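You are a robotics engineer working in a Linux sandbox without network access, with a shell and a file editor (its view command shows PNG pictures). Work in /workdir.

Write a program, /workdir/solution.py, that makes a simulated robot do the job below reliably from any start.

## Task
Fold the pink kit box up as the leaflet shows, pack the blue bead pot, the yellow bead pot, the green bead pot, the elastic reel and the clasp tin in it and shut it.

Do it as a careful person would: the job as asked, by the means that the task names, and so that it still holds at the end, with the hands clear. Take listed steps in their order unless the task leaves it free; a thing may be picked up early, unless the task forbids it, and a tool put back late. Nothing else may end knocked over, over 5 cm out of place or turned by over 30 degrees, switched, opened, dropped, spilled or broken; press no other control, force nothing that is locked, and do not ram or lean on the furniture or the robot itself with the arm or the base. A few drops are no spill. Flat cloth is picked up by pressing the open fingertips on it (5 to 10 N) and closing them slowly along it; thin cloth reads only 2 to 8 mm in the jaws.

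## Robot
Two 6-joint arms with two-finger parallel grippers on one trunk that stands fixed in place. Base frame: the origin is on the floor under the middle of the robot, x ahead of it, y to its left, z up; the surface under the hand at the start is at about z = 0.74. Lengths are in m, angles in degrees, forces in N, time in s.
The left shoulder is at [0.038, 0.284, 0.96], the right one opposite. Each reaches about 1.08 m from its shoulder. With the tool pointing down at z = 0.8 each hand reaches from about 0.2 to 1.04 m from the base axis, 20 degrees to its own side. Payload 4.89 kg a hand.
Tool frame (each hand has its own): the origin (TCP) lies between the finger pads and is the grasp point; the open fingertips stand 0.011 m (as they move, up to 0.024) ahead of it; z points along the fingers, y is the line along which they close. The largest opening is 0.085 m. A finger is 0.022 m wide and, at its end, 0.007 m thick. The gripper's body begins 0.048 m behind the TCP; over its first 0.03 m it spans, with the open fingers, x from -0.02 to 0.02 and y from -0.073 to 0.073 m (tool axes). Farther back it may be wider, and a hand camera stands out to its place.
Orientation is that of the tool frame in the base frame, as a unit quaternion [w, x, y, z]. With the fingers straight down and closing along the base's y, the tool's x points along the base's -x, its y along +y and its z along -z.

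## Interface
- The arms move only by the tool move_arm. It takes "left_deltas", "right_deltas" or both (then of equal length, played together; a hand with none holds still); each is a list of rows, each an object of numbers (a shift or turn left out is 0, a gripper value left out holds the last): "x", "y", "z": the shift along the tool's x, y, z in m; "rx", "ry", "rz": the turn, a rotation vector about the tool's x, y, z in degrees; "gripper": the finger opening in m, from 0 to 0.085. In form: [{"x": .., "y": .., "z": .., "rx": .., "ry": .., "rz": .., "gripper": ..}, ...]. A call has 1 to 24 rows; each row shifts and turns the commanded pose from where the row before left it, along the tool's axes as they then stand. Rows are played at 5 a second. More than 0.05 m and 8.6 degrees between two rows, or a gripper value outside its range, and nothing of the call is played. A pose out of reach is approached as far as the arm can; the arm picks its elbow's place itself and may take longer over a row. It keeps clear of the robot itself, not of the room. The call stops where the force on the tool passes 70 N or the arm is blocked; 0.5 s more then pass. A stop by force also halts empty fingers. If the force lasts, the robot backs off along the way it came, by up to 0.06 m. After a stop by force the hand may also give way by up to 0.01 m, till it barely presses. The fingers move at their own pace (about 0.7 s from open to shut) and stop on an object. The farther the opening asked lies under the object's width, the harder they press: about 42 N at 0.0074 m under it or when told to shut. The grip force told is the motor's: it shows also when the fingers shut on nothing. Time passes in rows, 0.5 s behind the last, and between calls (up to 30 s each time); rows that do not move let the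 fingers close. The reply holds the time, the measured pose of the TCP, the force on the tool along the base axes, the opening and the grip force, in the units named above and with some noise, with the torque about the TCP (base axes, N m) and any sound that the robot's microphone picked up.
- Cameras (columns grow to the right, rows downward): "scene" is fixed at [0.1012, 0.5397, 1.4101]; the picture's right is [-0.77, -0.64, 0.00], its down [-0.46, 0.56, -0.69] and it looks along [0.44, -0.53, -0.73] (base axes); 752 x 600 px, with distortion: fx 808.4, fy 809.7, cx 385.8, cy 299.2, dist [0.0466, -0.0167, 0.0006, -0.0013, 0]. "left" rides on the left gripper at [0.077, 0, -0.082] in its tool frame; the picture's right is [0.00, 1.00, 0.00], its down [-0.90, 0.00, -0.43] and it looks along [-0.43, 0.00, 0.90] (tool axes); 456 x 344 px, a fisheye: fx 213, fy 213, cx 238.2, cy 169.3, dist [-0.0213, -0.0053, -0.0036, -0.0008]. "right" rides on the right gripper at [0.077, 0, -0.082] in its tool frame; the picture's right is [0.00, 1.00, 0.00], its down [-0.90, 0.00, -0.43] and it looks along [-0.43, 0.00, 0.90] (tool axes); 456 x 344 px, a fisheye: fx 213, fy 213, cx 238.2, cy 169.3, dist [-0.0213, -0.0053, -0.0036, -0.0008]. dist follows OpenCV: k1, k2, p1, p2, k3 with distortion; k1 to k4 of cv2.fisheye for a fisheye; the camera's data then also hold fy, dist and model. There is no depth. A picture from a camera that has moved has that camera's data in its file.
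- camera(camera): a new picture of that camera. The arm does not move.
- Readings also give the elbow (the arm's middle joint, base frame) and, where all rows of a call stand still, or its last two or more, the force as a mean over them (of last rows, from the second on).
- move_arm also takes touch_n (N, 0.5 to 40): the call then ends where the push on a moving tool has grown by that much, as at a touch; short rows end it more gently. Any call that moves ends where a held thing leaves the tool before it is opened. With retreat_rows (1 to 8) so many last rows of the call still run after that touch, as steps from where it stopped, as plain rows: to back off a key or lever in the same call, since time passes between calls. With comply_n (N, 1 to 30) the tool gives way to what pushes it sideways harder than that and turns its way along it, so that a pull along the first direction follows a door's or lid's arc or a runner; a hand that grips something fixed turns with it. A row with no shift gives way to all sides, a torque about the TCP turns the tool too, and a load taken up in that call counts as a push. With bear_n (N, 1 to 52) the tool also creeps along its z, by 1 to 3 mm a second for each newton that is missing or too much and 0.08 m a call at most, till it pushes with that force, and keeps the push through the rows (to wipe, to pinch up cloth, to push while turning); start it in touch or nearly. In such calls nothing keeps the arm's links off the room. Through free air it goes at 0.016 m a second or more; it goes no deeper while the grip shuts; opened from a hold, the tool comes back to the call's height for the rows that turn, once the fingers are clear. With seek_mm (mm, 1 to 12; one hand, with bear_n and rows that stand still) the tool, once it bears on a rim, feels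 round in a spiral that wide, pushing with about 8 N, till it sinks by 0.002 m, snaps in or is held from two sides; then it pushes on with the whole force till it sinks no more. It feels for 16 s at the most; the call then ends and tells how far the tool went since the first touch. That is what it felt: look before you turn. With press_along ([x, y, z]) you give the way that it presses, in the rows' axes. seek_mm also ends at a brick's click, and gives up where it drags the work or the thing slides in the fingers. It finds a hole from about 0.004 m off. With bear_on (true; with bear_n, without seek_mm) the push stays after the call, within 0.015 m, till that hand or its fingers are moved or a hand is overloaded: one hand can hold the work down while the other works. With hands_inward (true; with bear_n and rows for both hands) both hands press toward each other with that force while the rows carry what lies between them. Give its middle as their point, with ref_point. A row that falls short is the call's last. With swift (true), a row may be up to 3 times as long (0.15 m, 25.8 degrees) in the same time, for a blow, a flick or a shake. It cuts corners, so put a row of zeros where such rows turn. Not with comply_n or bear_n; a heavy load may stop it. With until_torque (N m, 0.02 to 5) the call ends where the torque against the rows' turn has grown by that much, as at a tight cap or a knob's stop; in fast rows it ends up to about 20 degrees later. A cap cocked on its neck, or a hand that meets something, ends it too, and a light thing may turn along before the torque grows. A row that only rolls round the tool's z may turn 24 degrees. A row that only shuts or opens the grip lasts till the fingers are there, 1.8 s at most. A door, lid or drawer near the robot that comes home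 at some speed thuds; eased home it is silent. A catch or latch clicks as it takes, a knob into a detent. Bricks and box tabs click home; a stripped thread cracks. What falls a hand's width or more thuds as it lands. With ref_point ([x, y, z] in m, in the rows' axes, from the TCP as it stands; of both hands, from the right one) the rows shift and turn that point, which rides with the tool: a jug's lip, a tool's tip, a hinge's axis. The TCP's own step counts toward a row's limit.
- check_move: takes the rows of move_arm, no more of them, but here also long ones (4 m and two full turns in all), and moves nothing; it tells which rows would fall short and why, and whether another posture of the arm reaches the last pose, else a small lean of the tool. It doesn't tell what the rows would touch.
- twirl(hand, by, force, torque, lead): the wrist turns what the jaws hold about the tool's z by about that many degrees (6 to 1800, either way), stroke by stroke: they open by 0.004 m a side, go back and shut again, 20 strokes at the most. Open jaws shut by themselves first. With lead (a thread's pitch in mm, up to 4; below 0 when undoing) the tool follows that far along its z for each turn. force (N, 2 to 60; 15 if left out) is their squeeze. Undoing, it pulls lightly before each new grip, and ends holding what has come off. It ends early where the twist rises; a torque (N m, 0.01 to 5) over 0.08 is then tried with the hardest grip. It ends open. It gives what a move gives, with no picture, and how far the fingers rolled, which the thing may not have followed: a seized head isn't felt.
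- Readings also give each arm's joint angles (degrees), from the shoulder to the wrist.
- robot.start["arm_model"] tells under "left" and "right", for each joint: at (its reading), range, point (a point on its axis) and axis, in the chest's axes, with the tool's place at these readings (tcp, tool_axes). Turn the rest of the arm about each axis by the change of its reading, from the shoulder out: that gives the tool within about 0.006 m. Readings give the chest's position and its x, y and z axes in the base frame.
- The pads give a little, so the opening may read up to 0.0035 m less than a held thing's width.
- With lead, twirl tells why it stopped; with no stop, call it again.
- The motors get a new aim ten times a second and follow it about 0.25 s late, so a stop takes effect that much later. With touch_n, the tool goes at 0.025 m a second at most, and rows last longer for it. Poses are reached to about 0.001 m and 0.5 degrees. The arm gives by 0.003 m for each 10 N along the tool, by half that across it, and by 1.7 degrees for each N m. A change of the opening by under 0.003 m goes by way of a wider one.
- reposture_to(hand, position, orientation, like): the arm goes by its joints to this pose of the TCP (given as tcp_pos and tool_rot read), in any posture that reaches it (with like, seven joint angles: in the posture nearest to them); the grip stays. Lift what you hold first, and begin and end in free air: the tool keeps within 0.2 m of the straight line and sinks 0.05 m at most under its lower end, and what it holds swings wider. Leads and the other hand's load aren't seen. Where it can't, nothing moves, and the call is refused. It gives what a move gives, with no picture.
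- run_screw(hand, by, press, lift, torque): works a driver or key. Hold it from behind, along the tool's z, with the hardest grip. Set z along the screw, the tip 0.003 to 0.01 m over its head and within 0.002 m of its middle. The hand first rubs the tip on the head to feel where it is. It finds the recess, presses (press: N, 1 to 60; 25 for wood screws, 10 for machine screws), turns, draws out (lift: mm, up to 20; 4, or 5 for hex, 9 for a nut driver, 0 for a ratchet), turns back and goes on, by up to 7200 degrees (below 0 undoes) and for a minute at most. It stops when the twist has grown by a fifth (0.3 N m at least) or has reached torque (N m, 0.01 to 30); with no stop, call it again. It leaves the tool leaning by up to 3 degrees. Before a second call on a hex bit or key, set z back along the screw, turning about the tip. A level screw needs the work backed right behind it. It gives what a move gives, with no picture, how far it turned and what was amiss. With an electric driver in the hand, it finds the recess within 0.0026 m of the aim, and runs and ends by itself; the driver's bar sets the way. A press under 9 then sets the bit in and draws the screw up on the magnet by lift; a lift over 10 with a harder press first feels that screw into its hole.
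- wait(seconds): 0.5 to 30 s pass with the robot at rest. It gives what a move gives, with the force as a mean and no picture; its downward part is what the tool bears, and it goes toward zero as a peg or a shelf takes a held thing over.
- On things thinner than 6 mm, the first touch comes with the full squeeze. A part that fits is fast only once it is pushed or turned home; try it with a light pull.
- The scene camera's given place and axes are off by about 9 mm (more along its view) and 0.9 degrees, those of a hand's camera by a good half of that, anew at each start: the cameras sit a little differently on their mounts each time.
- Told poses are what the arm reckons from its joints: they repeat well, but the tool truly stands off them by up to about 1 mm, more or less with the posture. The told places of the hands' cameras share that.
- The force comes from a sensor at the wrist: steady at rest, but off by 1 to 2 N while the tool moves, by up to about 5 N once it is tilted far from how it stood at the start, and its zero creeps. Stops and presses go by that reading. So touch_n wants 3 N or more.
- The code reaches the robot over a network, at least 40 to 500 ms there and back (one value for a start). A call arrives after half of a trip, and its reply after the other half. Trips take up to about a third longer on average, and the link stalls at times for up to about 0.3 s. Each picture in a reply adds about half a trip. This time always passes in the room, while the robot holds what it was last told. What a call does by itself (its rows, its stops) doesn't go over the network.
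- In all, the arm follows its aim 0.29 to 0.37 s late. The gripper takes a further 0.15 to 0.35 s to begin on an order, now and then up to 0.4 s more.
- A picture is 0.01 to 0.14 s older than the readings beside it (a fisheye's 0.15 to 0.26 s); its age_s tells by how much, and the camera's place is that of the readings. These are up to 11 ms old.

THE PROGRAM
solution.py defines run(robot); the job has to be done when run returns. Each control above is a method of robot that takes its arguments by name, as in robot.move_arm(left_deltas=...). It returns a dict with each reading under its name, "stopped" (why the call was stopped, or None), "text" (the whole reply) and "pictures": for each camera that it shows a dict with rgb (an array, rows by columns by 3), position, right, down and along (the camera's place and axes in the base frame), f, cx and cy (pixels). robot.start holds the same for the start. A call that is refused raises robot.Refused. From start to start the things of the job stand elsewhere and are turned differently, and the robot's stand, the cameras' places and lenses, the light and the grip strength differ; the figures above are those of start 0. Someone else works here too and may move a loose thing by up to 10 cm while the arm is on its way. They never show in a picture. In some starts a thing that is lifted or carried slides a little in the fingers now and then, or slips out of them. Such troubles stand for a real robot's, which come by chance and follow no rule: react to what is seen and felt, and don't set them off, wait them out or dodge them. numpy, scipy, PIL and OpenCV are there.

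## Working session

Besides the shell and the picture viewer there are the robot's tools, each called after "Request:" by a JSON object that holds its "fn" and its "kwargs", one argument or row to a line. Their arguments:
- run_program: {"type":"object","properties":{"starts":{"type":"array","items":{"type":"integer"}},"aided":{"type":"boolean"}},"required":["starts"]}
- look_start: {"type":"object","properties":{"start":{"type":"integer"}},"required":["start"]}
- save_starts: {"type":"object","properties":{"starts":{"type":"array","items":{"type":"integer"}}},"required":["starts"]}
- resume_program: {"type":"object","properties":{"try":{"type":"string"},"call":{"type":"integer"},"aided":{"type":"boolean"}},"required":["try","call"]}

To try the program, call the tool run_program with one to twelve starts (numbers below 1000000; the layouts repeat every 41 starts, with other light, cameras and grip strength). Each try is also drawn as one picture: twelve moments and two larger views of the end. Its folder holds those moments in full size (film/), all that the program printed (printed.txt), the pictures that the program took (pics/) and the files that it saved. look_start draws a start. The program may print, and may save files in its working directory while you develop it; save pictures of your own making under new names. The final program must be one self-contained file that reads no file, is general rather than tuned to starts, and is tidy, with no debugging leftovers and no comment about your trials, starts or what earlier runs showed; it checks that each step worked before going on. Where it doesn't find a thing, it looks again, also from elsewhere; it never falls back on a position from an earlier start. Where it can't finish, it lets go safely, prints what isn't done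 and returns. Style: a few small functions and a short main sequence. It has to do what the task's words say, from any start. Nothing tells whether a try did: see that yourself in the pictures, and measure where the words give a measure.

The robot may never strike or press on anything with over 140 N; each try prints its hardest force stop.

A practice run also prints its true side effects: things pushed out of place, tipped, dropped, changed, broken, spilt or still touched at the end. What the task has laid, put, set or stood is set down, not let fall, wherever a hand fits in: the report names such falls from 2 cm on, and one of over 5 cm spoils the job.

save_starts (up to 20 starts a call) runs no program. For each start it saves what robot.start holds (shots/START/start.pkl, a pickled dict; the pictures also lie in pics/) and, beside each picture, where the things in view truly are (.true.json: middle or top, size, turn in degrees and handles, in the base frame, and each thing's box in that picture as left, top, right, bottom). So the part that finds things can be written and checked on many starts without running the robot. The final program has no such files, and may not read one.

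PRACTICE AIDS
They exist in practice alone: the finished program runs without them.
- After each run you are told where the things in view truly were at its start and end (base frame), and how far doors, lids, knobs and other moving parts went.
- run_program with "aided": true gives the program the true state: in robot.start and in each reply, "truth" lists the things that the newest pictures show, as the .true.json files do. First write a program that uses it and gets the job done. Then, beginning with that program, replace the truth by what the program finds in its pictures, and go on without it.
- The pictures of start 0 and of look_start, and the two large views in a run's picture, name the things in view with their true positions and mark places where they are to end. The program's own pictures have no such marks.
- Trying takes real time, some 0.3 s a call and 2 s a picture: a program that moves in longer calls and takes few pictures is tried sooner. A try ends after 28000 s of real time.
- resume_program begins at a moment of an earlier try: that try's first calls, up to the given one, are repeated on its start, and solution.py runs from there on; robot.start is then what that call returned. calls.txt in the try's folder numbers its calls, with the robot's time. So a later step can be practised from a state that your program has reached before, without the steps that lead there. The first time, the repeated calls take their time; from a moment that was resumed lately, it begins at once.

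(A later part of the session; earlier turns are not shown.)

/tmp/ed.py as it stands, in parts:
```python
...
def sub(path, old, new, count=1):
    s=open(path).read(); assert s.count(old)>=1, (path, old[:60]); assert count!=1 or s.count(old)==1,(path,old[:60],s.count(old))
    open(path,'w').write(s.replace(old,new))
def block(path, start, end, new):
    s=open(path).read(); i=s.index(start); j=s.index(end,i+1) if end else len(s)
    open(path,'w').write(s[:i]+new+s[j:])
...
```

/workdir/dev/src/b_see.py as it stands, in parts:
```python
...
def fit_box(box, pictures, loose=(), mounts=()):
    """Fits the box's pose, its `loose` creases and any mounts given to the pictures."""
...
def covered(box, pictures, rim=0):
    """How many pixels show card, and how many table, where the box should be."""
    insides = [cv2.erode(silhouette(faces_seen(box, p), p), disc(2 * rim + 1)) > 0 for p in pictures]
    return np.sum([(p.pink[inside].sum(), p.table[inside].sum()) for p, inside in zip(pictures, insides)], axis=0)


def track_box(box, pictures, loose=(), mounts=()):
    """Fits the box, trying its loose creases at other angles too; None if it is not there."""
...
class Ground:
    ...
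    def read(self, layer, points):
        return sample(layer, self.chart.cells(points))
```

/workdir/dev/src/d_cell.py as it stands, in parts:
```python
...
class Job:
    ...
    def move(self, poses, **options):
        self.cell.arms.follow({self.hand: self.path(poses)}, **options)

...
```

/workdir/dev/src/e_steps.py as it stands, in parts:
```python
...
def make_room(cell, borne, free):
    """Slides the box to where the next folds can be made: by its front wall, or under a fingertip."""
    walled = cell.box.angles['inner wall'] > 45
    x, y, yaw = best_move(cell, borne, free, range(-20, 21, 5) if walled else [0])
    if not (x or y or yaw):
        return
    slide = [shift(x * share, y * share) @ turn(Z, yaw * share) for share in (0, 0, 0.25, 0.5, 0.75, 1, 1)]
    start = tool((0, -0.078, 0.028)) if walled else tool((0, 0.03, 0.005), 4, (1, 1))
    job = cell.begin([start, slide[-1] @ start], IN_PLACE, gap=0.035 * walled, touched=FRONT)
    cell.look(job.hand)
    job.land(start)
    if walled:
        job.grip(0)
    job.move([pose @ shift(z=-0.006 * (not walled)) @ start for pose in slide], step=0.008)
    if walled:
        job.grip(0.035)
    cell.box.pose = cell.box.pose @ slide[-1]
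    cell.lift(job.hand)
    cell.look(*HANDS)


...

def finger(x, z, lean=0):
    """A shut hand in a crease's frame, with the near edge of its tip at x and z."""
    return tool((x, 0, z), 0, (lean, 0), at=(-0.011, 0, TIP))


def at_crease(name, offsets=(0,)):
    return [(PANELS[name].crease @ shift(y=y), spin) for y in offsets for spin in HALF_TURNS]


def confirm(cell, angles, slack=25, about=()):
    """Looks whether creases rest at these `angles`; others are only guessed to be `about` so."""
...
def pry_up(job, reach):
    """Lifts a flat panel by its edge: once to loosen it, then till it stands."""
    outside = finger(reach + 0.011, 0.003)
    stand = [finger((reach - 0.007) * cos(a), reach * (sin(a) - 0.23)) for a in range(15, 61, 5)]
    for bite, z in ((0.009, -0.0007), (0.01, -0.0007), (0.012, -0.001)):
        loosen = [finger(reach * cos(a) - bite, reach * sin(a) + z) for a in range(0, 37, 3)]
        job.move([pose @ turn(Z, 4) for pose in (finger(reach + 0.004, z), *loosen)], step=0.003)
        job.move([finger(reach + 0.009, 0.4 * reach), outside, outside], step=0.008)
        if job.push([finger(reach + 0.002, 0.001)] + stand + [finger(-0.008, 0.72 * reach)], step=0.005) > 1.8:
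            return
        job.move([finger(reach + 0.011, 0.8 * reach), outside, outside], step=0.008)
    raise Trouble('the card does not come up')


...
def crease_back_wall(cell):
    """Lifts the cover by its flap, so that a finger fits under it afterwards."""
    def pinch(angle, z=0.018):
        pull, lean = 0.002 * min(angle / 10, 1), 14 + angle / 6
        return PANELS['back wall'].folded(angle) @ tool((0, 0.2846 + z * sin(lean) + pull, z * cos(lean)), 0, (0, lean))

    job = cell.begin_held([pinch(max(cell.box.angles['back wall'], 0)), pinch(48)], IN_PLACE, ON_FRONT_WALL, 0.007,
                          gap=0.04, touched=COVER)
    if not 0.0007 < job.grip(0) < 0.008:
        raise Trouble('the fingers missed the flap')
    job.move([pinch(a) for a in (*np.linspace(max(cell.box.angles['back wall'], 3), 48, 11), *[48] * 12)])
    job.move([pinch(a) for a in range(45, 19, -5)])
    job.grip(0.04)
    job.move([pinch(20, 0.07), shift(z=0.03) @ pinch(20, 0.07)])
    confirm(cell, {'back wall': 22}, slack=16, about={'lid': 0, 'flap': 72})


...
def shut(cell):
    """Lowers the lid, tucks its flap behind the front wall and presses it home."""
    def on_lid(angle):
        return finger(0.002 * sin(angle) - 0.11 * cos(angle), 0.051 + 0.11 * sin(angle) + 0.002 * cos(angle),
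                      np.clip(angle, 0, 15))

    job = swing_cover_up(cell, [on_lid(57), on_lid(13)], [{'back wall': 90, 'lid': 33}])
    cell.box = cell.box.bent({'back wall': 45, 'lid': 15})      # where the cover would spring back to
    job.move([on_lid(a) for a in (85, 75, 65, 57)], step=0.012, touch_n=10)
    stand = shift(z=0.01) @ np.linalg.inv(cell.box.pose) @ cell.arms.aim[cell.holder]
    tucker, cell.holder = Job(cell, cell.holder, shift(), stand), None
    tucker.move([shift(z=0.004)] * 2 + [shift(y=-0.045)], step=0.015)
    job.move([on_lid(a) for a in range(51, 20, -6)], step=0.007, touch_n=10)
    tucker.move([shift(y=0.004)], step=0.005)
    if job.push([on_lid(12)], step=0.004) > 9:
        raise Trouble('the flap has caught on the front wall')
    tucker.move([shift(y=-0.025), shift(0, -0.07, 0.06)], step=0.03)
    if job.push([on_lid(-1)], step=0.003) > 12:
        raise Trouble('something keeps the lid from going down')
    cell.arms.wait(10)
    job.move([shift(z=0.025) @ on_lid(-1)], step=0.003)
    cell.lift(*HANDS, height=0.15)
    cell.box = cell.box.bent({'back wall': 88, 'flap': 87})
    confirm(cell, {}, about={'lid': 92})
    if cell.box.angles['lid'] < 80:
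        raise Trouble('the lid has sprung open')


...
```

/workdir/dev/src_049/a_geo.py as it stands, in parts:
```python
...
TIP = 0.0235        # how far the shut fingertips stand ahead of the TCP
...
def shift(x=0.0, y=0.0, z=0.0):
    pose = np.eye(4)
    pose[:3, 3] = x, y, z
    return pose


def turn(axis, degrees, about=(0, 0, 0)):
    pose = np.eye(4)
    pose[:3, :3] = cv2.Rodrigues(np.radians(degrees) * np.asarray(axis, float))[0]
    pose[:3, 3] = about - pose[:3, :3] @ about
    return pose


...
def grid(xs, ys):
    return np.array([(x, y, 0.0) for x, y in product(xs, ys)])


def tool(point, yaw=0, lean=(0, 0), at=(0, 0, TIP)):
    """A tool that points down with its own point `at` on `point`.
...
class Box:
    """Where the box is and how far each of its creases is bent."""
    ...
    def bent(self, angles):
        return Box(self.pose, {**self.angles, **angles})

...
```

```bash
cd /workdir && cat dev/src/a_geo.py dev/src/b_see.py
```

```text
"""Fold the pink kit box, pack the five things in it and shut it.

Poses are 4 x 4 matrices.  The box frame lies on the table under the middle of
the box's floor, with y toward the lid and z up.  One hand holds the card down
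while the other folds; which hand does what is planned anew for each fold.
"""
from itertools import product

import cv2
import numpy as np
from scipy import ndimage
from scipy.optimize import least_squares
from scipy.spatial import cKDTree
from scipy.spatial.distance import cdist
from scipy.spatial.transform import Rotation

X, Y, Z = np.eye(3)
TABLE = 0.74        # height of the table top
CARD = 0.0026       # thickness of the card
TIP = 0.0235        # how far the shut fingertips stand ahead of the TCP
HOVER = 0.1         # height at which the fingertips pass over the walls
HANDS = {'left': 1, 'right': -1}
SIDES = {'right': 1, 'left': -1}

# For each thing: its width between the jaws and its width across them.
THINGS = {
    'blue bead pot': (0.037, 0.037),
    'yellow bead pot': (0.037, 0.037),
    'green bead pot': (0.037, 0.037),
    'elastic reel': (0.044, 0.044),
    'clasp tin': (0.051, 0.035),
}
THING_HEIGHT = 0.017


class Trouble(Exception):
    """A step did not go as it should."""


# ---------------------------------------------------------------- geometry

def sin(degrees):
    return np.sin(np.radians(degrees))


def cos(degrees):
    return np.cos(np.radians(degrees))


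def norm(vectors):
    return np.linalg.norm(vectors, axis=-1)


def unit(vectors):
    return vectors / (norm(vectors)[..., None] + 1e-12)


def shift(x=0.0, y=0.0, z=0.0):
    pose = np.eye(4)
    pose[:3, 3] = x, y, z
    return pose


def turn(axis, degrees, about=(0, 0, 0)):
    pose = np.eye(4)
    pose[:3, :3] = cv2.Rodrigues(np.radians(degrees) * np.asarray(axis, float))[0]
    pose[:3, 3] = about - pose[:3, :3] @ about
    return pose


def carry(pose, points):
    return np.asarray(points) @ pose[:3, :3].T + pose[:3, 3]


def grid(xs, ys):
    return np.array([(x, y, 0.0) for x, y in product(xs, ys)])


def tool(point, yaw=0, lean=(0, 0), at=(0, 0, TIP)):
    """A tool that points down with its own point `at` on `point`.

    Its x axis points to `yaw`; its wrist leans toward x and y by `lean`.
    """
    return (shift(*point) @ turn((-lean[1], lean[0], 0), 1) @ turn(Z, yaw)
            @ turn(X, 180) @ shift(*-np.asarray(at)))


# ---------------------------------------------------------------- the box

class Panel:
    """A flat piece of the blank; its crease's frame has x pointing across it."""

    def __init__(self, parent, hinge, heading, corners):
        self.parent = parent
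        self.crease = shift(*hinge) @ turn(Z, heading)
        corners = np.array([(x, y, CARD / 2) for x, y in corners])
        if cv2.contourArea(np.float32(corners[:, :2]), oriented=True) < 0:
            corners = corners[::-1]
        sides = [np.linspace(a, b, int(norm(b - a) / 0.008) + 1, endpoint=False)
                 for a, b in zip(corners, np.roll(corners, -1, axis=0))]
        self.outline = np.vstack(sides)
        self.reach = carry(np.linalg.inv(self.crease), corners)[:, 0].max()

    def folded(self, angle):
        return turn(-self.crease[:3, 1], angle, self.crease[:3, 3] + Z * CARD / 2)


def cut_blank():
    def whole(*half):
        return list(half) + [(-x, y) for x, y in half[::-1]]

    panels = {
        'floor': Panel(None, (0, 0), 0, whole((.0765, -.0815), (.0765, .0818))),
        'front wall': Panel('floor', (0, -.0815), -90, whole((.078, -.1315), (.078, -.0815))),
        'wall top': Panel('front wall', (0, -.1315), -90, whole((.074, -.1384), (.074, -.1315))),
        'inner wall': Panel('wall top', (0, -.1384), -90, whole(
            (.023, -.1865), (.028, -.1895), (.057, -.1895), (.061, -.1865), (.071, -.1865),
            (.074, -.1384))),
        'back wall': Panel('floor', (0, .0818), 90, whole((.076, .0818), (.076, .1319))),
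        'lid': Panel('back wall', (0, .1319), 90, whole((.072, .1319), (.072, .2846))),
        'flap': Panel('lid', (0, .2846), 90, whole((.0665, .2846), (.055, .326))),
    }
    side = np.array([(.0765, -.078), (.1267, -.078), (.1267, .078), (.0765, .078)])
    ear = np.array([(.0803, .078), (.1245, .078), (.1245, .117), (.114, .1365), (.0803, .1365)])
    wing = np.array([(.072, .139), (.08, .14), (.087, .144), (.097, .154), (.1055, .167),
                     (.1135, .183), (.1135, .261), (.072, .279)])
    for name, sx in SIDES.items():
        panels[f'{name} side'] = Panel('floor', (sx * .0765, 0), 90 - 90 * sx, side * (sx, 1))
        panels[f'{name} wing'] = Panel('lid', (sx * .072, .222), 90 - 90 * sx, wing * (sx, 1))
        for end, sy in (('front', -1), ('back', 1)):
            panels[f'{name} {end} ear'] = Panel(f'{name} side', (sx * .1, sy * .078), 90 * sy,
                                                ear * (sx, sy))
    return panels


PANELS = cut_blank()


class Box:
    """Where the box is and how far each of its creases is bent."""

    def __init__(self, pose, angles=()):
        self.pose = pose
        self.angles = {**dict.fromkeys(PANELS, 0.0), **dict(angles)}

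    def bent(self, angles):
        return Box(self.pose, {**self.angles, **angles})

    def frames(self):
        frames = {}
        for name, panel in PANELS.items():
            frames[name] = frames.get(panel.parent, self.pose) @ panel.folded(self.angles[name])
        return frames

    def outlines(self):
        return {name: carry(frame, PANELS[name].outline) for name, frame in self.frames().items()}

    def raised(self, without=()):
        """Points on all card that stands up from the table."""
        points = np.vstack([line.mean(0) + share * (line - line.mean(0))
                            for name, line in self.outlines().items() if name not in without
                            for share in (1, 0.65, 0.3)])
        return points[points[:, 2] > TABLE + 0.012]


# ---------------------------------------------------------------- seeing

def sample(image, pixels):
    """The image's values at rows of (column, row) places, 0 outside it."""
    return cv2.remap(np.float32(image), np.float32(pixels), None, cv2.INTER_LINEAR)


def disc(size):
    return cv2.getStructuringElement(cv2.MORPH_ELLIPSE, (size, size))


class Picture:
    """A hand camera's picture; `mount` corrects the camera's told place."""

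    def __init__(self, data, mount):
        self.data, self.mount = data, mount
        self.told = np.eye(4)
        self.told[:3] = np.transpose([data[key] for key in ('right', 'down', 'along', 'position')])
        rgb = cv2.GaussianBlur(np.float32(data['rgb']), (0, 0), 0.7) + 4
        self.red = rgb[..., 0]
        self.lit = rgb.max(axis=2) > 45
        self.hidden = np.zeros(self.red.shape, np.uint8)
        tint = cv2.GaussianBlur(np.log(rgb[..., ::2] / rgb[..., 1:2]), (0, 0), 0.7)
        bluish = self.lit & (tint[..., 0] < -0.12) & (tint[..., 1] > 0.03)
        # How much redder and bluer than the table each pixel is.
        self.tint = tint - (np.median(tint[bluish], axis=0) if bluish.any() else (-0.22, 0.14))
        redder, bluer = self.tint[..., 0], self.tint[..., 1]
        self.pink = self.lit & (redder + bluer > 0.15) & (redder > 0.14) & (bluer > -0.17)
        self.table = self.lit & (abs(redder + bluer) < 0.11) & (abs(bluer - redder - 0.06) < 0.2)

    def frame(self):
        return self.told @ shift(*self.mount[:3]) @ turn(self.mount[3:], 1)

    def pixels(self, points):
        local = carry(np.linalg.inv(self.frame()), points)
        off_axis = norm(local[..., :2]) + 1e-9
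        angle = np.minimum(np.arctan2(off_axis, local[..., 2]), 1.5)
        bent = angle * np.polyval([*self.data['dist'][3::-1], 1], angle ** 2)
        focal, centre = (self.data['f'], self.data['fy']), (self.data['cx'], self.data['cy'])
        return centre + local[..., :2] * (bent / off_axis)[..., None] * focal

    def blot_out(self, centres, radii):
        """Takes what these balls hide for neither card nor table."""
        for pixel, radius, away in zip(self.pixels(centres), radii, norm(centres - self.told[:3, 3])):
            if away > 0.05:
                cv2.circle(self.hidden, np.int32(pixel), int(1.4 * self.data['f'] * radius / away), 1, -1)
        self.pink[self.hidden > 0] = self.table[self.hidden > 0] = False


class Chart:
    """A square grid over the table, to draw pictures on as seen from above."""

    def __init__(self, centre, half, pitch):
        self.corner, self.pitch = np.asarray(centre[:2]) - half, pitch
        self.size = int(2 * half / pitch)

    def cells(self, points):
        return (np.asarray(points)[..., :2] - self.corner) / self.pitch

    def places(self, cells, height=0.0):
        flat = self.corner + np.asarray(cells) * self.pitch
        return np.concatenate([flat, np.full_like(flat[..., :1], TABLE + height)], axis=-1)

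    def points(self, height=0.0):
        return self.places(np.indices((self.size, self.size)).T, height)

    def footprint(self, box):
        mask = np.zeros((self.size, self.size), np.uint8)
        for line in box.outlines().values():
            cv2.fillPoly(mask, [np.int32(self.cells(line) * 16)], 1, shift=4)
        return mask


def search_box(angles, yaws, pictures):
    """The rough pose at which a box, so folded, best covers what is pink."""
    chart, stencil = Chart((0.55, 0), 0.8, 0.006), Chart((0, 0), 0.372, 0.006)
    votes = sum(sample(p.pink - 1.0 * p.table, p.pixels(chart.points())) for p in pictures)
    votes = np.clip(votes, -1, 1)
    finds = []
    for yaw in yaws:
        inside = np.float32(stencil.footprint(Box(turn(Z, yaw), angles)))
        around = cv2.dilate(inside, disc(9)) - inside
        _, score, _, corner = cv2.minMaxLoc(cv2.matchTemplate(votes, inside - around, cv2.TM_CCORR))
        finds.append((score / inside.sum(), yaw, corner))
    score, yaw, corner = max(finds)
    if score < 0.35:
        return None
    return Box(shift(*chart.places(corner + stencil.cells((0, 0)))) @ turn(Z, yaw), angles)


def faces_seen(box, picture):
    """For each panel: the outline of its face toward the camera, and that in pixels."""
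    eye, faces = picture.frame()[:3, 3], {}
    for name, frame in box.frames().items():
        facing = np.sign(carry(np.linalg.inv(frame), eye)[2] - CARD / 2)
        line = (PANELS[name].outline + facing * Z * CARD / 2)[::1 if facing > 0 else -1]
        faces[name] = line, picture.pixels(carry(frame, line))
    return faces


def silhouette(faces, picture):
    mask = np.zeros(picture.red.shape, np.uint8)
    for _, pixels in faces.values():
        cv2.fillPoly(mask, [np.int32(pixels * 16)], 1, shift=4)
    return mask


def match_edges(box, picture, reach):
    """Pairs outline points with the card's edges that lie within `reach` pixels.

    Gives (panel, points on the blank, pixels of the edges, their normals).
    """
    faces = faces_seen(box, picture)
    inside = silhouette(faces, picture)
    steps = np.arange(-reach, reach + 0.1, 0.25)
    for name, (line, pixels) in faces.items():
        run = np.roll(pixels, -1, axis=0) - pixels
        line, pixels = (line + np.roll(line, -1, axis=0)) / 2, pixels + run / 2
        normals = unit(run[:, ::-1] * (-1, 1))

        def across(image, offsets):
            return sample(image, pixels[:, None] + normals[:, None] * offsets[:, None])

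        usable = across(inside, np.arange(2.5, 11, 2)).max(axis=1) < 0.5
        beyond = picture.table
        if name.endswith('ear') and box.angles[name] > 45 and box.angles['wall top'] < 45:
            usable, beyond = abs(line[:, 0]) > 0.115, picture.table | picture.pink
        drop = across(picture.red, steps - 1) - across(picture.red, steps + 1)
        drop *= (across(picture.pink, steps - 2.5) > 0.5) & (across(beyond, steps + 8) > 0.5)
        best = drop.argmax(axis=1)
        found = usable & (drop.max(axis=1) > 12) & (best > 0) & (best < len(steps) - 1)
        if found.any():
            yield name, line[found], (pixels + normals * steps[best, None])[found], normals[found]


def fit_box(box, pictures, loose=(), mounts=()):
    """Fits the box's pose, its `loose` creases and any mounts given to the pictures."""
    bent = [name for name, angle in box.angles.items() if angle or name in loose]
    doubt = np.array([0.004, 0.004, 1.5] + [8 if name in loose else 1 for name in bent]
                     + [.003, .003, .005, .4, .4, .4] * len(mounts))

    def guess(values, names=bent):
        x, y, yaw, *rest = values * doubt
        for mount, correction in zip(mounts, np.reshape(rest[len(bent):], (-1, 6))):
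            mount[:] = correction
        changed = {name: box.angles[name] + change for name, change in zip(bent, rest) if name in names}
        return Box(box.pose @ shift(x, y) @ turn(Z, yaw), {**box.angles, **changed})

    def misses(values):
        frames = guess(values).frames()
        return np.concatenate([[]] + [((picture.pixels(carry(frames[name], line)) - pixels) * normals).sum(axis=1)
                                      for picture, name, line, pixels, normals in matches])

    values = np.zeros(len(doubt))
    for reach in (16, 10, 5, 3):
        matches = [(picture, *match) for picture in pictures
                   for match in match_edges(guess(values), picture, reach)]
        for spread in (reach, reach / 4):
            weights = 1 / np.hypot(1, misses(values) / spread)
            values = least_squares(lambda v: np.r_[v, weights * misses(v)], values, method='lm', ftol=0.01).x
    return guess(values, loose)


def covered(box, pictures, rim=0):
    """How many pixels show card, and how many table, where the box should be."""
    insides = [cv2.erode(silhouette(faces_seen(box, p), p), disc(2 * rim + 1)) > 0 for p in pictures]
    return np.sum([(p.pink[inside].sum(), p.table[inside].sum()) for p, inside in zip(pictures, insides)], axis=0)


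def track_box(box, pictures, loose=(), mounts=()):
    """Fits the box, trying its loose creases at other angles too; None if it is not there."""
    box = fit_box(box, pictures, loose, mounts)
    for name in loose:
        rivals = [box] + [box.bent({name: angle}) for angle in range(-20, 151, 10)]
        scores = [covered(rival, pictures) @ (1, -1) + 700 * (rival is box) for rival in rivals]
        if np.argmax(scores):
            box = fit_box(rivals[np.argmax(scores)], pictures, loose)
    card, table = covered(box, pictures, rim=3)
    return box if table <= 0.04 * card else None


def rectangle(mask):
    return cv2.minAreaRect(cv2.findNonZero(np.uint8(mask)))


def name_thing(tint, top_sides, contrast):
    """Tells the pots by their colour, the reel and the tin by their white tops."""
    redder, bluer = tint
    short, long = sorted(top_sides)
    if long > 0.058:
        return None
    if bluer > 0.08 and bluer > redder:
        return 'blue bead pot'
    if redder < 0.08:
        return 'green bead pot' if redder + bluer < -0.2 else None
    if bluer < -0.3:
        return 'yellow bead pot' if redder < 0.45 else None
    if contrast < 1.15:
        return None
    if 0.039 < short and long < min(0.05, 1.17 * short):
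        return 'elastic reel'
    return 'clasp tin' if 0.028 < short < 0.041 and long > 0.043 else None


def spot_things(picture, box, packed=()):
    """The things in the picture but those `packed`: for each, its pose and how poor the view of it is."""
    eye = picture.frame()[:3, 3]
    chart = Chart(eye, 1.2 * (eye[2] - TABLE), 0.0016)
    points = chart.points(THING_HEIGHT)
    pixels = picture.pixels(points)
    red, tint = sample(picture.red, pixels), sample(picture.tint, pixels)
    usual = cv2.medianBlur(np.uint8(red.clip(0, 255)), 61)
    card = picture.pink & cv2.dilate(silhouette(faces_seen(box, picture), picture), disc(7))
    ground = (sample(picture.table, pixels) > 0.5) & (red < 1.17 * usual) | (sample(card, pixels) > 0.5)
    for pose in packed:
        ground |= norm(points - carry(box.pose @ pose, Z * THING_HEIGHT)) < 0.023
    odd = cv2.morphologyEx(np.uint8(~ground), cv2.MORPH_CLOSE, disc(3))
    cores, count = ndimage.label(cv2.erode(odd, disc(15)))
    hidden, things = sample(picture.hidden, pixels), {}
    for index in range(1, count + 1):
        blob = cv2.dilate(np.uint8(cores == index), disc(15)) > 0
        if not 0.0008 < blob.sum() * chart.pitch ** 2 < 0.0036 or hidden[blob].mean() > 0.05:
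            continue
        around = (cv2.dilate(np.uint8(blob), disc(9)) > 0) & ~blob
        bright = np.percentile(red[blob], 80)
        centre, sides, yaw = rectangle(blob & (red >= 0.85 * bright))
        name = name_thing(tint[blob].mean(axis=0), np.multiply(sides, chart.pitch),
                          bright / (np.median(red[around]) + 1))
        if not name or ground[around].mean() < 0.6:
            continue
        place = chart.places(centre)
        if name.endswith('pot'):    # top and side together have their middle halfway up
            place = chart.places(rectangle(blob)[0])
            place[:2] += (place - eye)[:2] * THING_HEIGHT / 2 / (eye[2] - TABLE)
        poorness = norm(place - eye) + norm((place - eye)[:2])
        if poorness < things.get(name, (None, np.inf))[1]:
            things[name] = shift(*place) @ turn(Z, yaw + 90 * (sides[0] > sides[1])), poorness
    return things


class Ground:
    """Where the table ends and what else stands on it."""

    def __init__(self, box, pictures):
        self.chart = chart = Chart(box.pose[:3, 3], 0.6, 0.005)
        views = [picture.pixels(chart.points()) for picture in pictures]
        table = sum(sample(p.table, view) for p, view in zip(pictures, views)) > 0.9
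        table = cv2.morphologyEx(np.uint8(table), cv2.MORPH_OPEN, disc(3)) > 0
        card = cv2.dilate(chart.footprint(box), disc(3)) > 0
        parts, _ = ndimage.label(table | card)
        free = parts == np.bincount(parts[card]).argmax()
        top = np.zeros(free.shape, np.uint8)
        cv2.fillConvexPoly(top, cv2.convexHull(cv2.findNonZero(np.uint8(free & table))), 1)
        depth = ndimage.distance_transform_edt
        self.inland = (depth(top) - depth(1 - top)) * chart.pitch
        taken = cv2.morphologyEx(np.uint8((top > 0) & ~free), cv2.MORPH_OPEN, disc(13))
        self.room = (depth(1 - taken) - depth(taken)) * chart.pitch
        # The basket with the orange cloth is low; anything else may lean up high.
        cloth = sum(sample(p.lit & (p.tint[..., 0] - p.tint[..., 1] > 0.9), view)
                    for p, view in zip(pictures, views)) > 0.9
        parts, count = ndimage.label(taken)
        low = np.nan_to_num(ndimage.mean(cloth, parts, range(count + 1))) > 0.3
        heights = np.minimum(0.03 + 1.7 * -self.room, np.where(low[parts], 0.07, 0.28))
        self.clutter = (chart.points() + Z * heights[..., None])[::2, ::2][taken[::2, ::2] > 0]

    def read(self, layer, points):
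        return sample(layer, self.chart.cells(points))
```

```bash
cd /workdir && cat dev/mk.py dev/dbg.py dev/sum.sh dev/log.sh dev/x_shut.py; cat /tmp/ed.py
```

```text
"""mk.py [until=GOAL] [from=GOAL run=NNN] [final=1] [X=python]"""
import sys,glob,base64,pickle,zlib,os
a=dict(x.split('=',1) for x in sys.argv[1:])
src='\n\n'.join(open(f).read().strip('\n')+'\n' for f in sorted(glob.glob('/workdir/dev/src/*.py')))
if not a.get('final'):
    src=src.replace("        if total > ","        COST[0] = total\n        if total > ")
    state='';call=0
    if 'from' in a:
        R=glob.glob('/workdir/runs/%s'%a['run'])[0]
        raw=open('%s/state_%s.pk'%(R,a['from'].replace(' ','_')),'rb').read();state=base64.b64encode(raw).decode()
        call=pickle.loads(zlib.decompress(raw))['call'];print('resume',os.path.basename(R),'call',call)
    src+='\nUNTIL=%r;SKIP=[%r];CALL0=%d;STATE=%r\n'%(a.get('until'),a.get('from'),call,state)+open('/workdir/dev/dbg.py').read()
    if 'X' in a: src+='\n'+(open(a['X']).read() if os.path.exists(a['X']) else a['X'])+'\n'
open(a.get('out','/workdir/solution.py'),'w').write(src);compile(src,'s','exec')


# ======== dev add-on
import builtins, pickle, time, traceback, base64, zlib
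np.set_printoptions(precision=1, suppress=True, linewidth=250)
def log(*a):
    with open('log.txt', 'a') as f: builtins.print(*a, file=f)
def print(*a):
    builtins.print(*a); log('PRINT', *a)
def short(n): return ''.join(w[0] for w in n.split()) if ' ' in n else n
class Spy:
    def __init__(s, r):
        s.r, s.start, s.Refused, s.n, s.t, s.truth, s.items = r, r.start, r.Refused, CALL0, 0, {}, []
        s.note(r.start); s.last = r.start
    def note(s, rep):
        s.t = rep.get('time_s', s.t)
        for t in rep.get('truth', []):
            s.truth[t['name'].replace('pink kit box ', '').replace('lid wing', 'wing').replace('lid flap', 'flap')] = dict(t, n=s.n)
            if t['name'] in ('bead pot', 'elastic reel', 'clasp tin'): s.items.append((s.n, t))
    def __getattr__(s, name):
        def call(**k):
            rep = getattr(s.r, name)(**k); s.n += 1; s.note(rep)
            if name != 'camera':
                s.last = rep
                who = [f.name for f in traceback.extract_stack()[-7:-1] if f.name not in ('move', 'follow', 'attempt', 'run', 'dev_attempt')]
                with open('moves.txt', 'a') as f:
                    builtins.print(s.n, s.t, '>'.join(who[-3:]), *['%s%d F%s g%.4f' % (h[0], len(k.get(h + '_deltas', [])), np.array(rep[h + '_wrist_force']), rep[h + '_finger_gap']) for h in HANDS], file=f)
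                extra = [l for l in rep['text'].split('\n') if l and not l.startswith(('time_s', 'left_', 'right_', 'chest', 'left joints', 'right joints', 'taken', 'stops so far'))]
                if extra: log('  [%d]' % s.n, who[-2:], ' | '.join(extra)[:250])
            return rep
        return call
def compare(cell, tag, seen=()):
    spy = cell.arms.robot; out = '  %d %s' % (spy.n, tag)
    fresh = {k: t for k, t in spy.truth.items() if t['n'] >= spy.n - 1}
    b = fresh.get('pink kit box')
    if b:
        D = np.linalg.inv(shift(*b['centre'][:2], TABLE) @ turn(Z, b['yaw'])) @ cell.box.pose
        out += ' err%s' % np.array([D[0, 3] * 1e3, D[1, 3] * 1e3, np.degrees(np.arctan2(D[1, 0], D[0, 0]))])
    if hasattr(cell, 'was'):
        D = np.linalg.inv(cell.was) @ cell.box.pose
        v = np.array([D[0, 3] * 1e3, D[1, 3] * 1e3, np.degrees(np.arctan2(D[1, 0], D[0, 0]))])
        if abs(v).max() > 1.5: out += ' moved%s' % v
    cell.was = cell.box.pose
    old = cell.__dict__.setdefault('old', {})
    for n, a in cell.box.angles.items():
        t = fresh.get(n, {}).get('now'); o = old.setdefault(n, [0, 0])
        if abs(a - o[0]) > 3 or (t is not None and abs(t - o[1]) > 2):
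            out += ' %s=%.0f/%s' % (short(n), a, '?' if t is None else '%.0f' % t); old[n] = [a, o[1] if t is None else t]
    for n in seen:
        its = [t for k, t in spy.items if k >= spy.n - 10 and t['name'] in n]
        out += ' %s' % n[:3] + (':%.0f' % (1e3 * min(norm(t['centre'][:2] - seen[n][:2, 3]) for t in its)) if its else '')
    log(out)
LOOKS = []
def dev_look(self, *hands, _look=Cell.look, **k):
    spy, seen, tag = self.arms.robot, (), 'lookFAIL'
    rec = dict(call=spy.n + 1, hands=hands, box=(self.box.pose, self.box.angles), loose=k.get('loose', ()), gaps=[self.arms.opening(h) for h in hands], things=dict(self.things), packed=dict(self.packed))
    try:
        seen = _look(self, *hands, **k); tag = 'look'; return seen
    finally:
        compare(self, tag)
        LOOKS.append(dict(rec, truth={k: t for k, t in spy.truth.items() if t['n'] >= rec['call']}, items=[t for n, t in spy.items if n >= rec['call']]))
        pickle.dump(LOOKS, open('looks.pk', 'wb'))
Cell.look = dev_look
def dev_choose(self, *a, _c=Cell.choose):
    t0 = time.process_time(); hand, way, stand = _c(self, *a)
    S = np.linalg.inv(self.box.pose) @ stand
    log('  %d choose %s spin %.0f at %s | other tip %s lean %s yaw %.0f | cost %.1f (%.1fs)' % (self.arms.robot.n, hand, np.degrees(np.arctan2(way[1][1, 0], way[1][0, 0])), way[0][:2, 3] * 100, carry(S, Z * TIP) * 100, np.degrees(np.arcsin(-S[:2, 2])).round(), np.degrees(np.arctan2(S[1, 0], S[0, 0])), COST[0], time.process_time() - t0))
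    return hand, way, stand
Cell.choose = dev_choose
COST = [0]
def dev_note(self, pictures, _n=Cell.note_things):
    seen = _n(self, pictures)
    if traceback.extract_stack()[-2].name in ('pick', 'find_things'): compare(self, 'note', seen)
    return seen
Cell.note_things = dev_note
def dev_settle(self, hands, _s=Arms.settle):
    m = self.miss(hands); aim = dict(self.aim); _s(self, hands)
    if m > .003: log('  %d settle %.1f ->' % (self.robot.n, m * 1e3), *[(self.aim[h] - aim[h])[:3, 3] * 1e3 for h in hands])
Arms.settle = dev_settle
def dev_attempt(cell, goal, room, step, arguments, _a=attempt):
    spy = cell.arms.robot
    if SKIP[0]:
        if goal != SKIP[0]: return True
        SKIP[0] = None
        st = pickle.loads(zlib.decompress(base64.b64decode(STATE)))
        cell.arms.aim, cell.arms.gap, cell.holder, cell.things = st['aim'], st['gap'], st['holder'], st['things']
        cell.packed = st.get('packed', {}); cell.arms.clicks = st.get('clicks', 0)
        for h in HANDS: cell.mounts[h][:] = st['mounts'][h]
        cell.box = Box(*st['box']); cell.ground = Ground.__new__(Ground); cell.ground.__dict__.update(st['ground'])
        cell.ground.chart = Chart.__new__(Chart); cell.ground.chart.__dict__.update(st['chart'])
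    if cell.ground:
        st = dict(aim=cell.arms.aim, gap=cell.arms.gap, holder=cell.holder, things=cell.things, packed=cell.packed, clicks=cell.arms.clicks, mounts=cell.mounts, box=(cell.box.pose, cell.box.angles), call=spy.n,
                  ground={k: np.float32(v) for k, v in cell.ground.__dict__.items() if k != 'chart'}, chart=cell.ground.chart.__dict__)
        open('state_%s.pk' % goal.replace(' ', '_'), 'wb').write(zlib.compress(pickle.dumps(st)))
    if goal == UNTIL: raise StopIteration
    log('== %s  call %d t %.0f real %.0f' % (goal, spy.n, spy.t, time.time() - T0))
    ok = _a(cell, goal, room, step, arguments)
    if goal == 'blank found' and ok: compare(cell, 'survey', cell.things); log('  mounts', *[m * [1e3, 1e3, 1e3, 1, 1, 1] for m in cell.mounts.values()])
    return ok
attempt = dev_attempt
def park(cell, _p=park):
    _p(cell); spy = cell.arms.robot
    if not spy.truth or not cell.box: return
    spy.camera(camera='scene'); T = spy.truth
    log('FINAL', *['%s%.0f' % (short(n), T[n]['now']) for n in PANELS if n in T])
    for l in LOOKS[::-1]:
        b = l['truth'].get('pink kit box')
        if not b: continue
        F = np.linalg.inv(shift(*b['centre'][:2], TABLE) @ turn(Z, b['yaw']))
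        its = sorted({t['name'][0] + '%.0f,%.0f,%.0f' % tuple(carry(F, t['centre']) * 1e3) for t in l['items']})
        if len(its) >= 5: log('FINAL', l['call'], *its); break
def run(robot, _run=run):
    global T0; T0 = time.time()
    try: _run(Spy(robot))
    except StopIteration: pass
    except Exception: log(traceback.format_exc()[-1500:])
    log('end real %.0f' % (time.time() - T0), time.strftime('%T', time.gmtime(T0)))
bash /workdir/dev/log.sh $1 'PRINT|FAIL|settle|passed its|reach|Error|FINAL|thud' 150 | grep -v 'packed and shut' | sed 's/the force on the tool //; s/(the readings.*//; s/; the commanded.*//; s/ s move_arm//; s/ s camera//'
#!/bin/bash
# log.sh N [grep pattern] : logs of the last N runs
date +%T
for R in $(ls -d /workdir/runs/* | tail -${1:-1}); do echo "#### $(basename $R) $(tail -1 $R/calls.txt)"; grep -E "${2:-.}" $R/log.txt | cut -c1-${3:-220}; done
def peek(cell, tag=''):
    spy = cell.arms.robot; last = spy.last
    spy.camera(camera='scene')
    log('   peek', spy.n, tag, *['%s=%.1f' % (short(n), spy.truth[n]['now']) for n in (*COVER, 'left side', 'right side', 'front wall') if n in spy.truth and spy.truth[n]['n'] == spy.n], 'box', np.array(spy.truth['pink kit box']['centre'][:2]) * 1e3, *['%s F%s' % (h[0], np.array(last[h + '_wrist_force'])) for h in HANDS])
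def peeking(on):
    def mv(self, poses, **o):
        try: _jm(self, poses, **o)
        finally: peek(self.cell)
    Job.move = mv if on else _jm
_jm = Job.move
import re
def sub(path, old, new, count=1):
    s=open(path).read(); assert s.count(old)>=1, (path, old[:60]); assert count!=1 or s.count(old)==1,(path,old[:60],s.count(old))
    open(path,'w').write(s.replace(old,new))
def block(path, start, end, new):
    s=open(path).read(); i=s.index(start); j=s.index(end,i+1) if end else len(s)
    open(path,'w').write(s[:i]+new+s[j:])
A,B,C,D,E=['/workdir/dev/src/%s.py'%n for n in ('a_geo','b_see','c_arm','d_cell','e_steps')]
```

```bash
cd /workdir && cp -r dev/src dev/src_052 && python3 - <<'EOF'
exec(open('/tmp/ed.py').read())
block(E,'def finger(','def at_crease','''def finger(x, z, lean=0):
    """A shut hand in a crease's frame, with the near edge of its tip at x and z.

    It is canted a little, so that the tip never drags flat over the table.
    """
    return tool((x, 0, z), 0, (lean, 3), at=(-0.011, 0, TIP))


''')
sub(E,"job.move([pose @ turn(Z, 4) for pose in (finger(reach + 0.004, z), *loosen)], step=0.003)","job.move([finger(reach + 0.004, z), *loosen], step=0.003)")
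sub(E,"tool((0, 0.03, 0.005), 4, (1, 1))","tool((0, 0.03, 0.005), 0, (0, 3))")
sub(E,"[on_lid(57), on_lid(13)], [{'back wall': 90, 'lid': 33}])","[on_lid(43), on_lid(13)], [{'back wall': 90, 'lid': 47}])")
sub(E,"(85, 75, 65, 57)], step=0.012","(85, 75, 65, 57, 50, 43)], step=0.012")
sub(E,"for a in range(51, 20, -6)]","for a in (37, 32, 27, 21)]")
sub(E,"confirm(cell, {'back wall': 22}, slack=16, about={'lid': 0, 'flap': 72})","confirm(cell, {'back wall': 11}, about={'lid': 0, 'flap': 72})")
block(B,'def track_box(','def rectangle','''def track_box(box, pictures, loose=(), mounts=()):
    """Fits the box, trying other places and angles of its loose creases too; None if it is not there."""
    def best_of(rivals):
        gains = [covered(rival, pictures) @ (1, -1) + 700 * (rival is box) for rival in [box] + rivals]
        return fit_box(rivals[np.argmax(gains) - 1], pictures, loose) if np.argmax(gains) else box

    box = fit_box(box, pictures, loose, mounts)
    box = best_of([Box(box.pose @ shift(*step), box.angles) for step in grid(*[np.arange(-2, 3) * 0.014] * 2)])
    for name in loose:
        box = best_of([box.bent({name: angle}) for angle in range(-20, 151, 10)])
    card, table = covered(box, pictures, rim=3)
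    return box if table <= 0.04 * card else None


''')
EOF
cat dev/t_looks.py; grep -n "back wall creased" -A6 runs/052_start{2,3,8,10,15,16,21}/log.txt | grep look | cut -c1-200 | head -30
```

```text
"""replay looks: angle errors of loose creases, pose errors"""
exec(open('/workdir/dev/rp.py').read())
import os
ims=[];E={}
for R in sorted(sum((glob.glob('/workdir/runs/%s*'%a) for a in sys.argv[1:]),[])):
    r=Run(os.path.basename(R));T={}
    for l in r.looks():
        T.update({k:t['now'] for k,t in l['truth'].items() if 'now' in t})
        if not l['loose']: continue
        P=l['pics']();b0=l['box'].bent({k:v for k,v in T.items() if k not in l['loose'] and abs(v)>3});b=track_box(b0,P,l['loose'])
        if not b: print(R[-7:],l['call'],'NONE');ims+=[overlay(p,b0,'%s %d'%(R[-2:],l['call'])) for p in P];continue
        e={n:b.angles[n]-l['truth'][n]['now'] for n in l['loose'] if n in l['truth']}
        for n in e: E.setdefault(n.split()[-1] if 'wall' not in n else n,[]).append(round(e[n]))
        bad={n:(round(b0.angles[n]),round(b.angles[n]),T[n]) for n in e if abs(e[n])>11 and T[n]>-3}
        if bad: print(R[-7:],l['call'],bad);ims+=[overlay(p,b,'%s %d'%(R[-2:],l['call'])) for p in P]
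for n in E: print(n,len(E[n]),'mean %.1f sd %.1f'%(np.mean(E[n]),np.std(E[n])),min(E[n]),max(E[n]))
if ims: save(ims[:12],4,.55)
runs/052_start2/log.txt-73-  227 look err[0.3 0.3 0.4]
runs/052_start2/log.txt-74-  237 look err[-0.2  0.1  0.3] moved[-1.3  1.9 -0.1] bw=17/? lid=-4/? flap=70/73
runs/052_start2/log.txt-77-  242 look err[0.5 0.2 0.4] bw=22/?
runs/052_start3/log.txt-52-  174 look err[2.  0.7 0.5] flap=74/72
runs/052_start3/log.txt-54-  184 look err[2.4 2.  0.5] moved[-0.5  1.8  0. ] wt=82/81 iw=97/98 bw=18/? lid=-4/? flap=71/72
runs/052_start8/log.txt-56-  181 look err[ 0.1 -0.3  0.8] moved[0.1 2.  0.3] flap=74/74
runs/052_start8/log.txt-57-  191 look err[-0.2  1.   0.6] bw=16/? flap=71/73
runs/052_start8/log.txt-60-  196 lookFAIL err[-0.8  1.8  0.6] bw=22/?
runs/052_start10/log.txt-58-  189 look err[ 1.3  1.4 -0.4] fw=90/90 wt=82/76 iw=97/103 flap=74/72 lfe=90/90
runs/052_start10/log.txt-61-  200 look err[ 0.3  1.6 -0.7] moved[-1.8  0.7 -0.3] wt=82/82 iw=97/97 bw=17/? lid=-3/?
runs/052_start15/log.txt-67-  208 look err[ 0.3 -0.7 -0.1]
runs/052_start15/log.txt-69-  219 look err[-0.2  0.6 -0.3] moved[-1.3  2.5 -0.2] bw=15/?
runs/052_start16/log.txt-55-  181 look err[0.9 0.7 0.6] fw=90/90 wt=82/75 iw=97/104 flap=74/72
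runs/052_start16/log.txt-57-  191 look err[0.9 2.6 0.4] wt=82/83 iw=97/96 bw=20/? lid=-7/?
runs/052_start21/log.txt-76-  221 look err[1.3 1.3 0.2] flap=74/73
runs/052_start21/log.txt-77-  231 look err[1.4 2.1 0. ] moved[-1.1  1.5 -0.1] wt=82/84 iw=97/95 bw=14/?
runs/052_start21/log.txt-80-  236 lookFAIL err[1.1 3.1 0. ] bw=22/?
```

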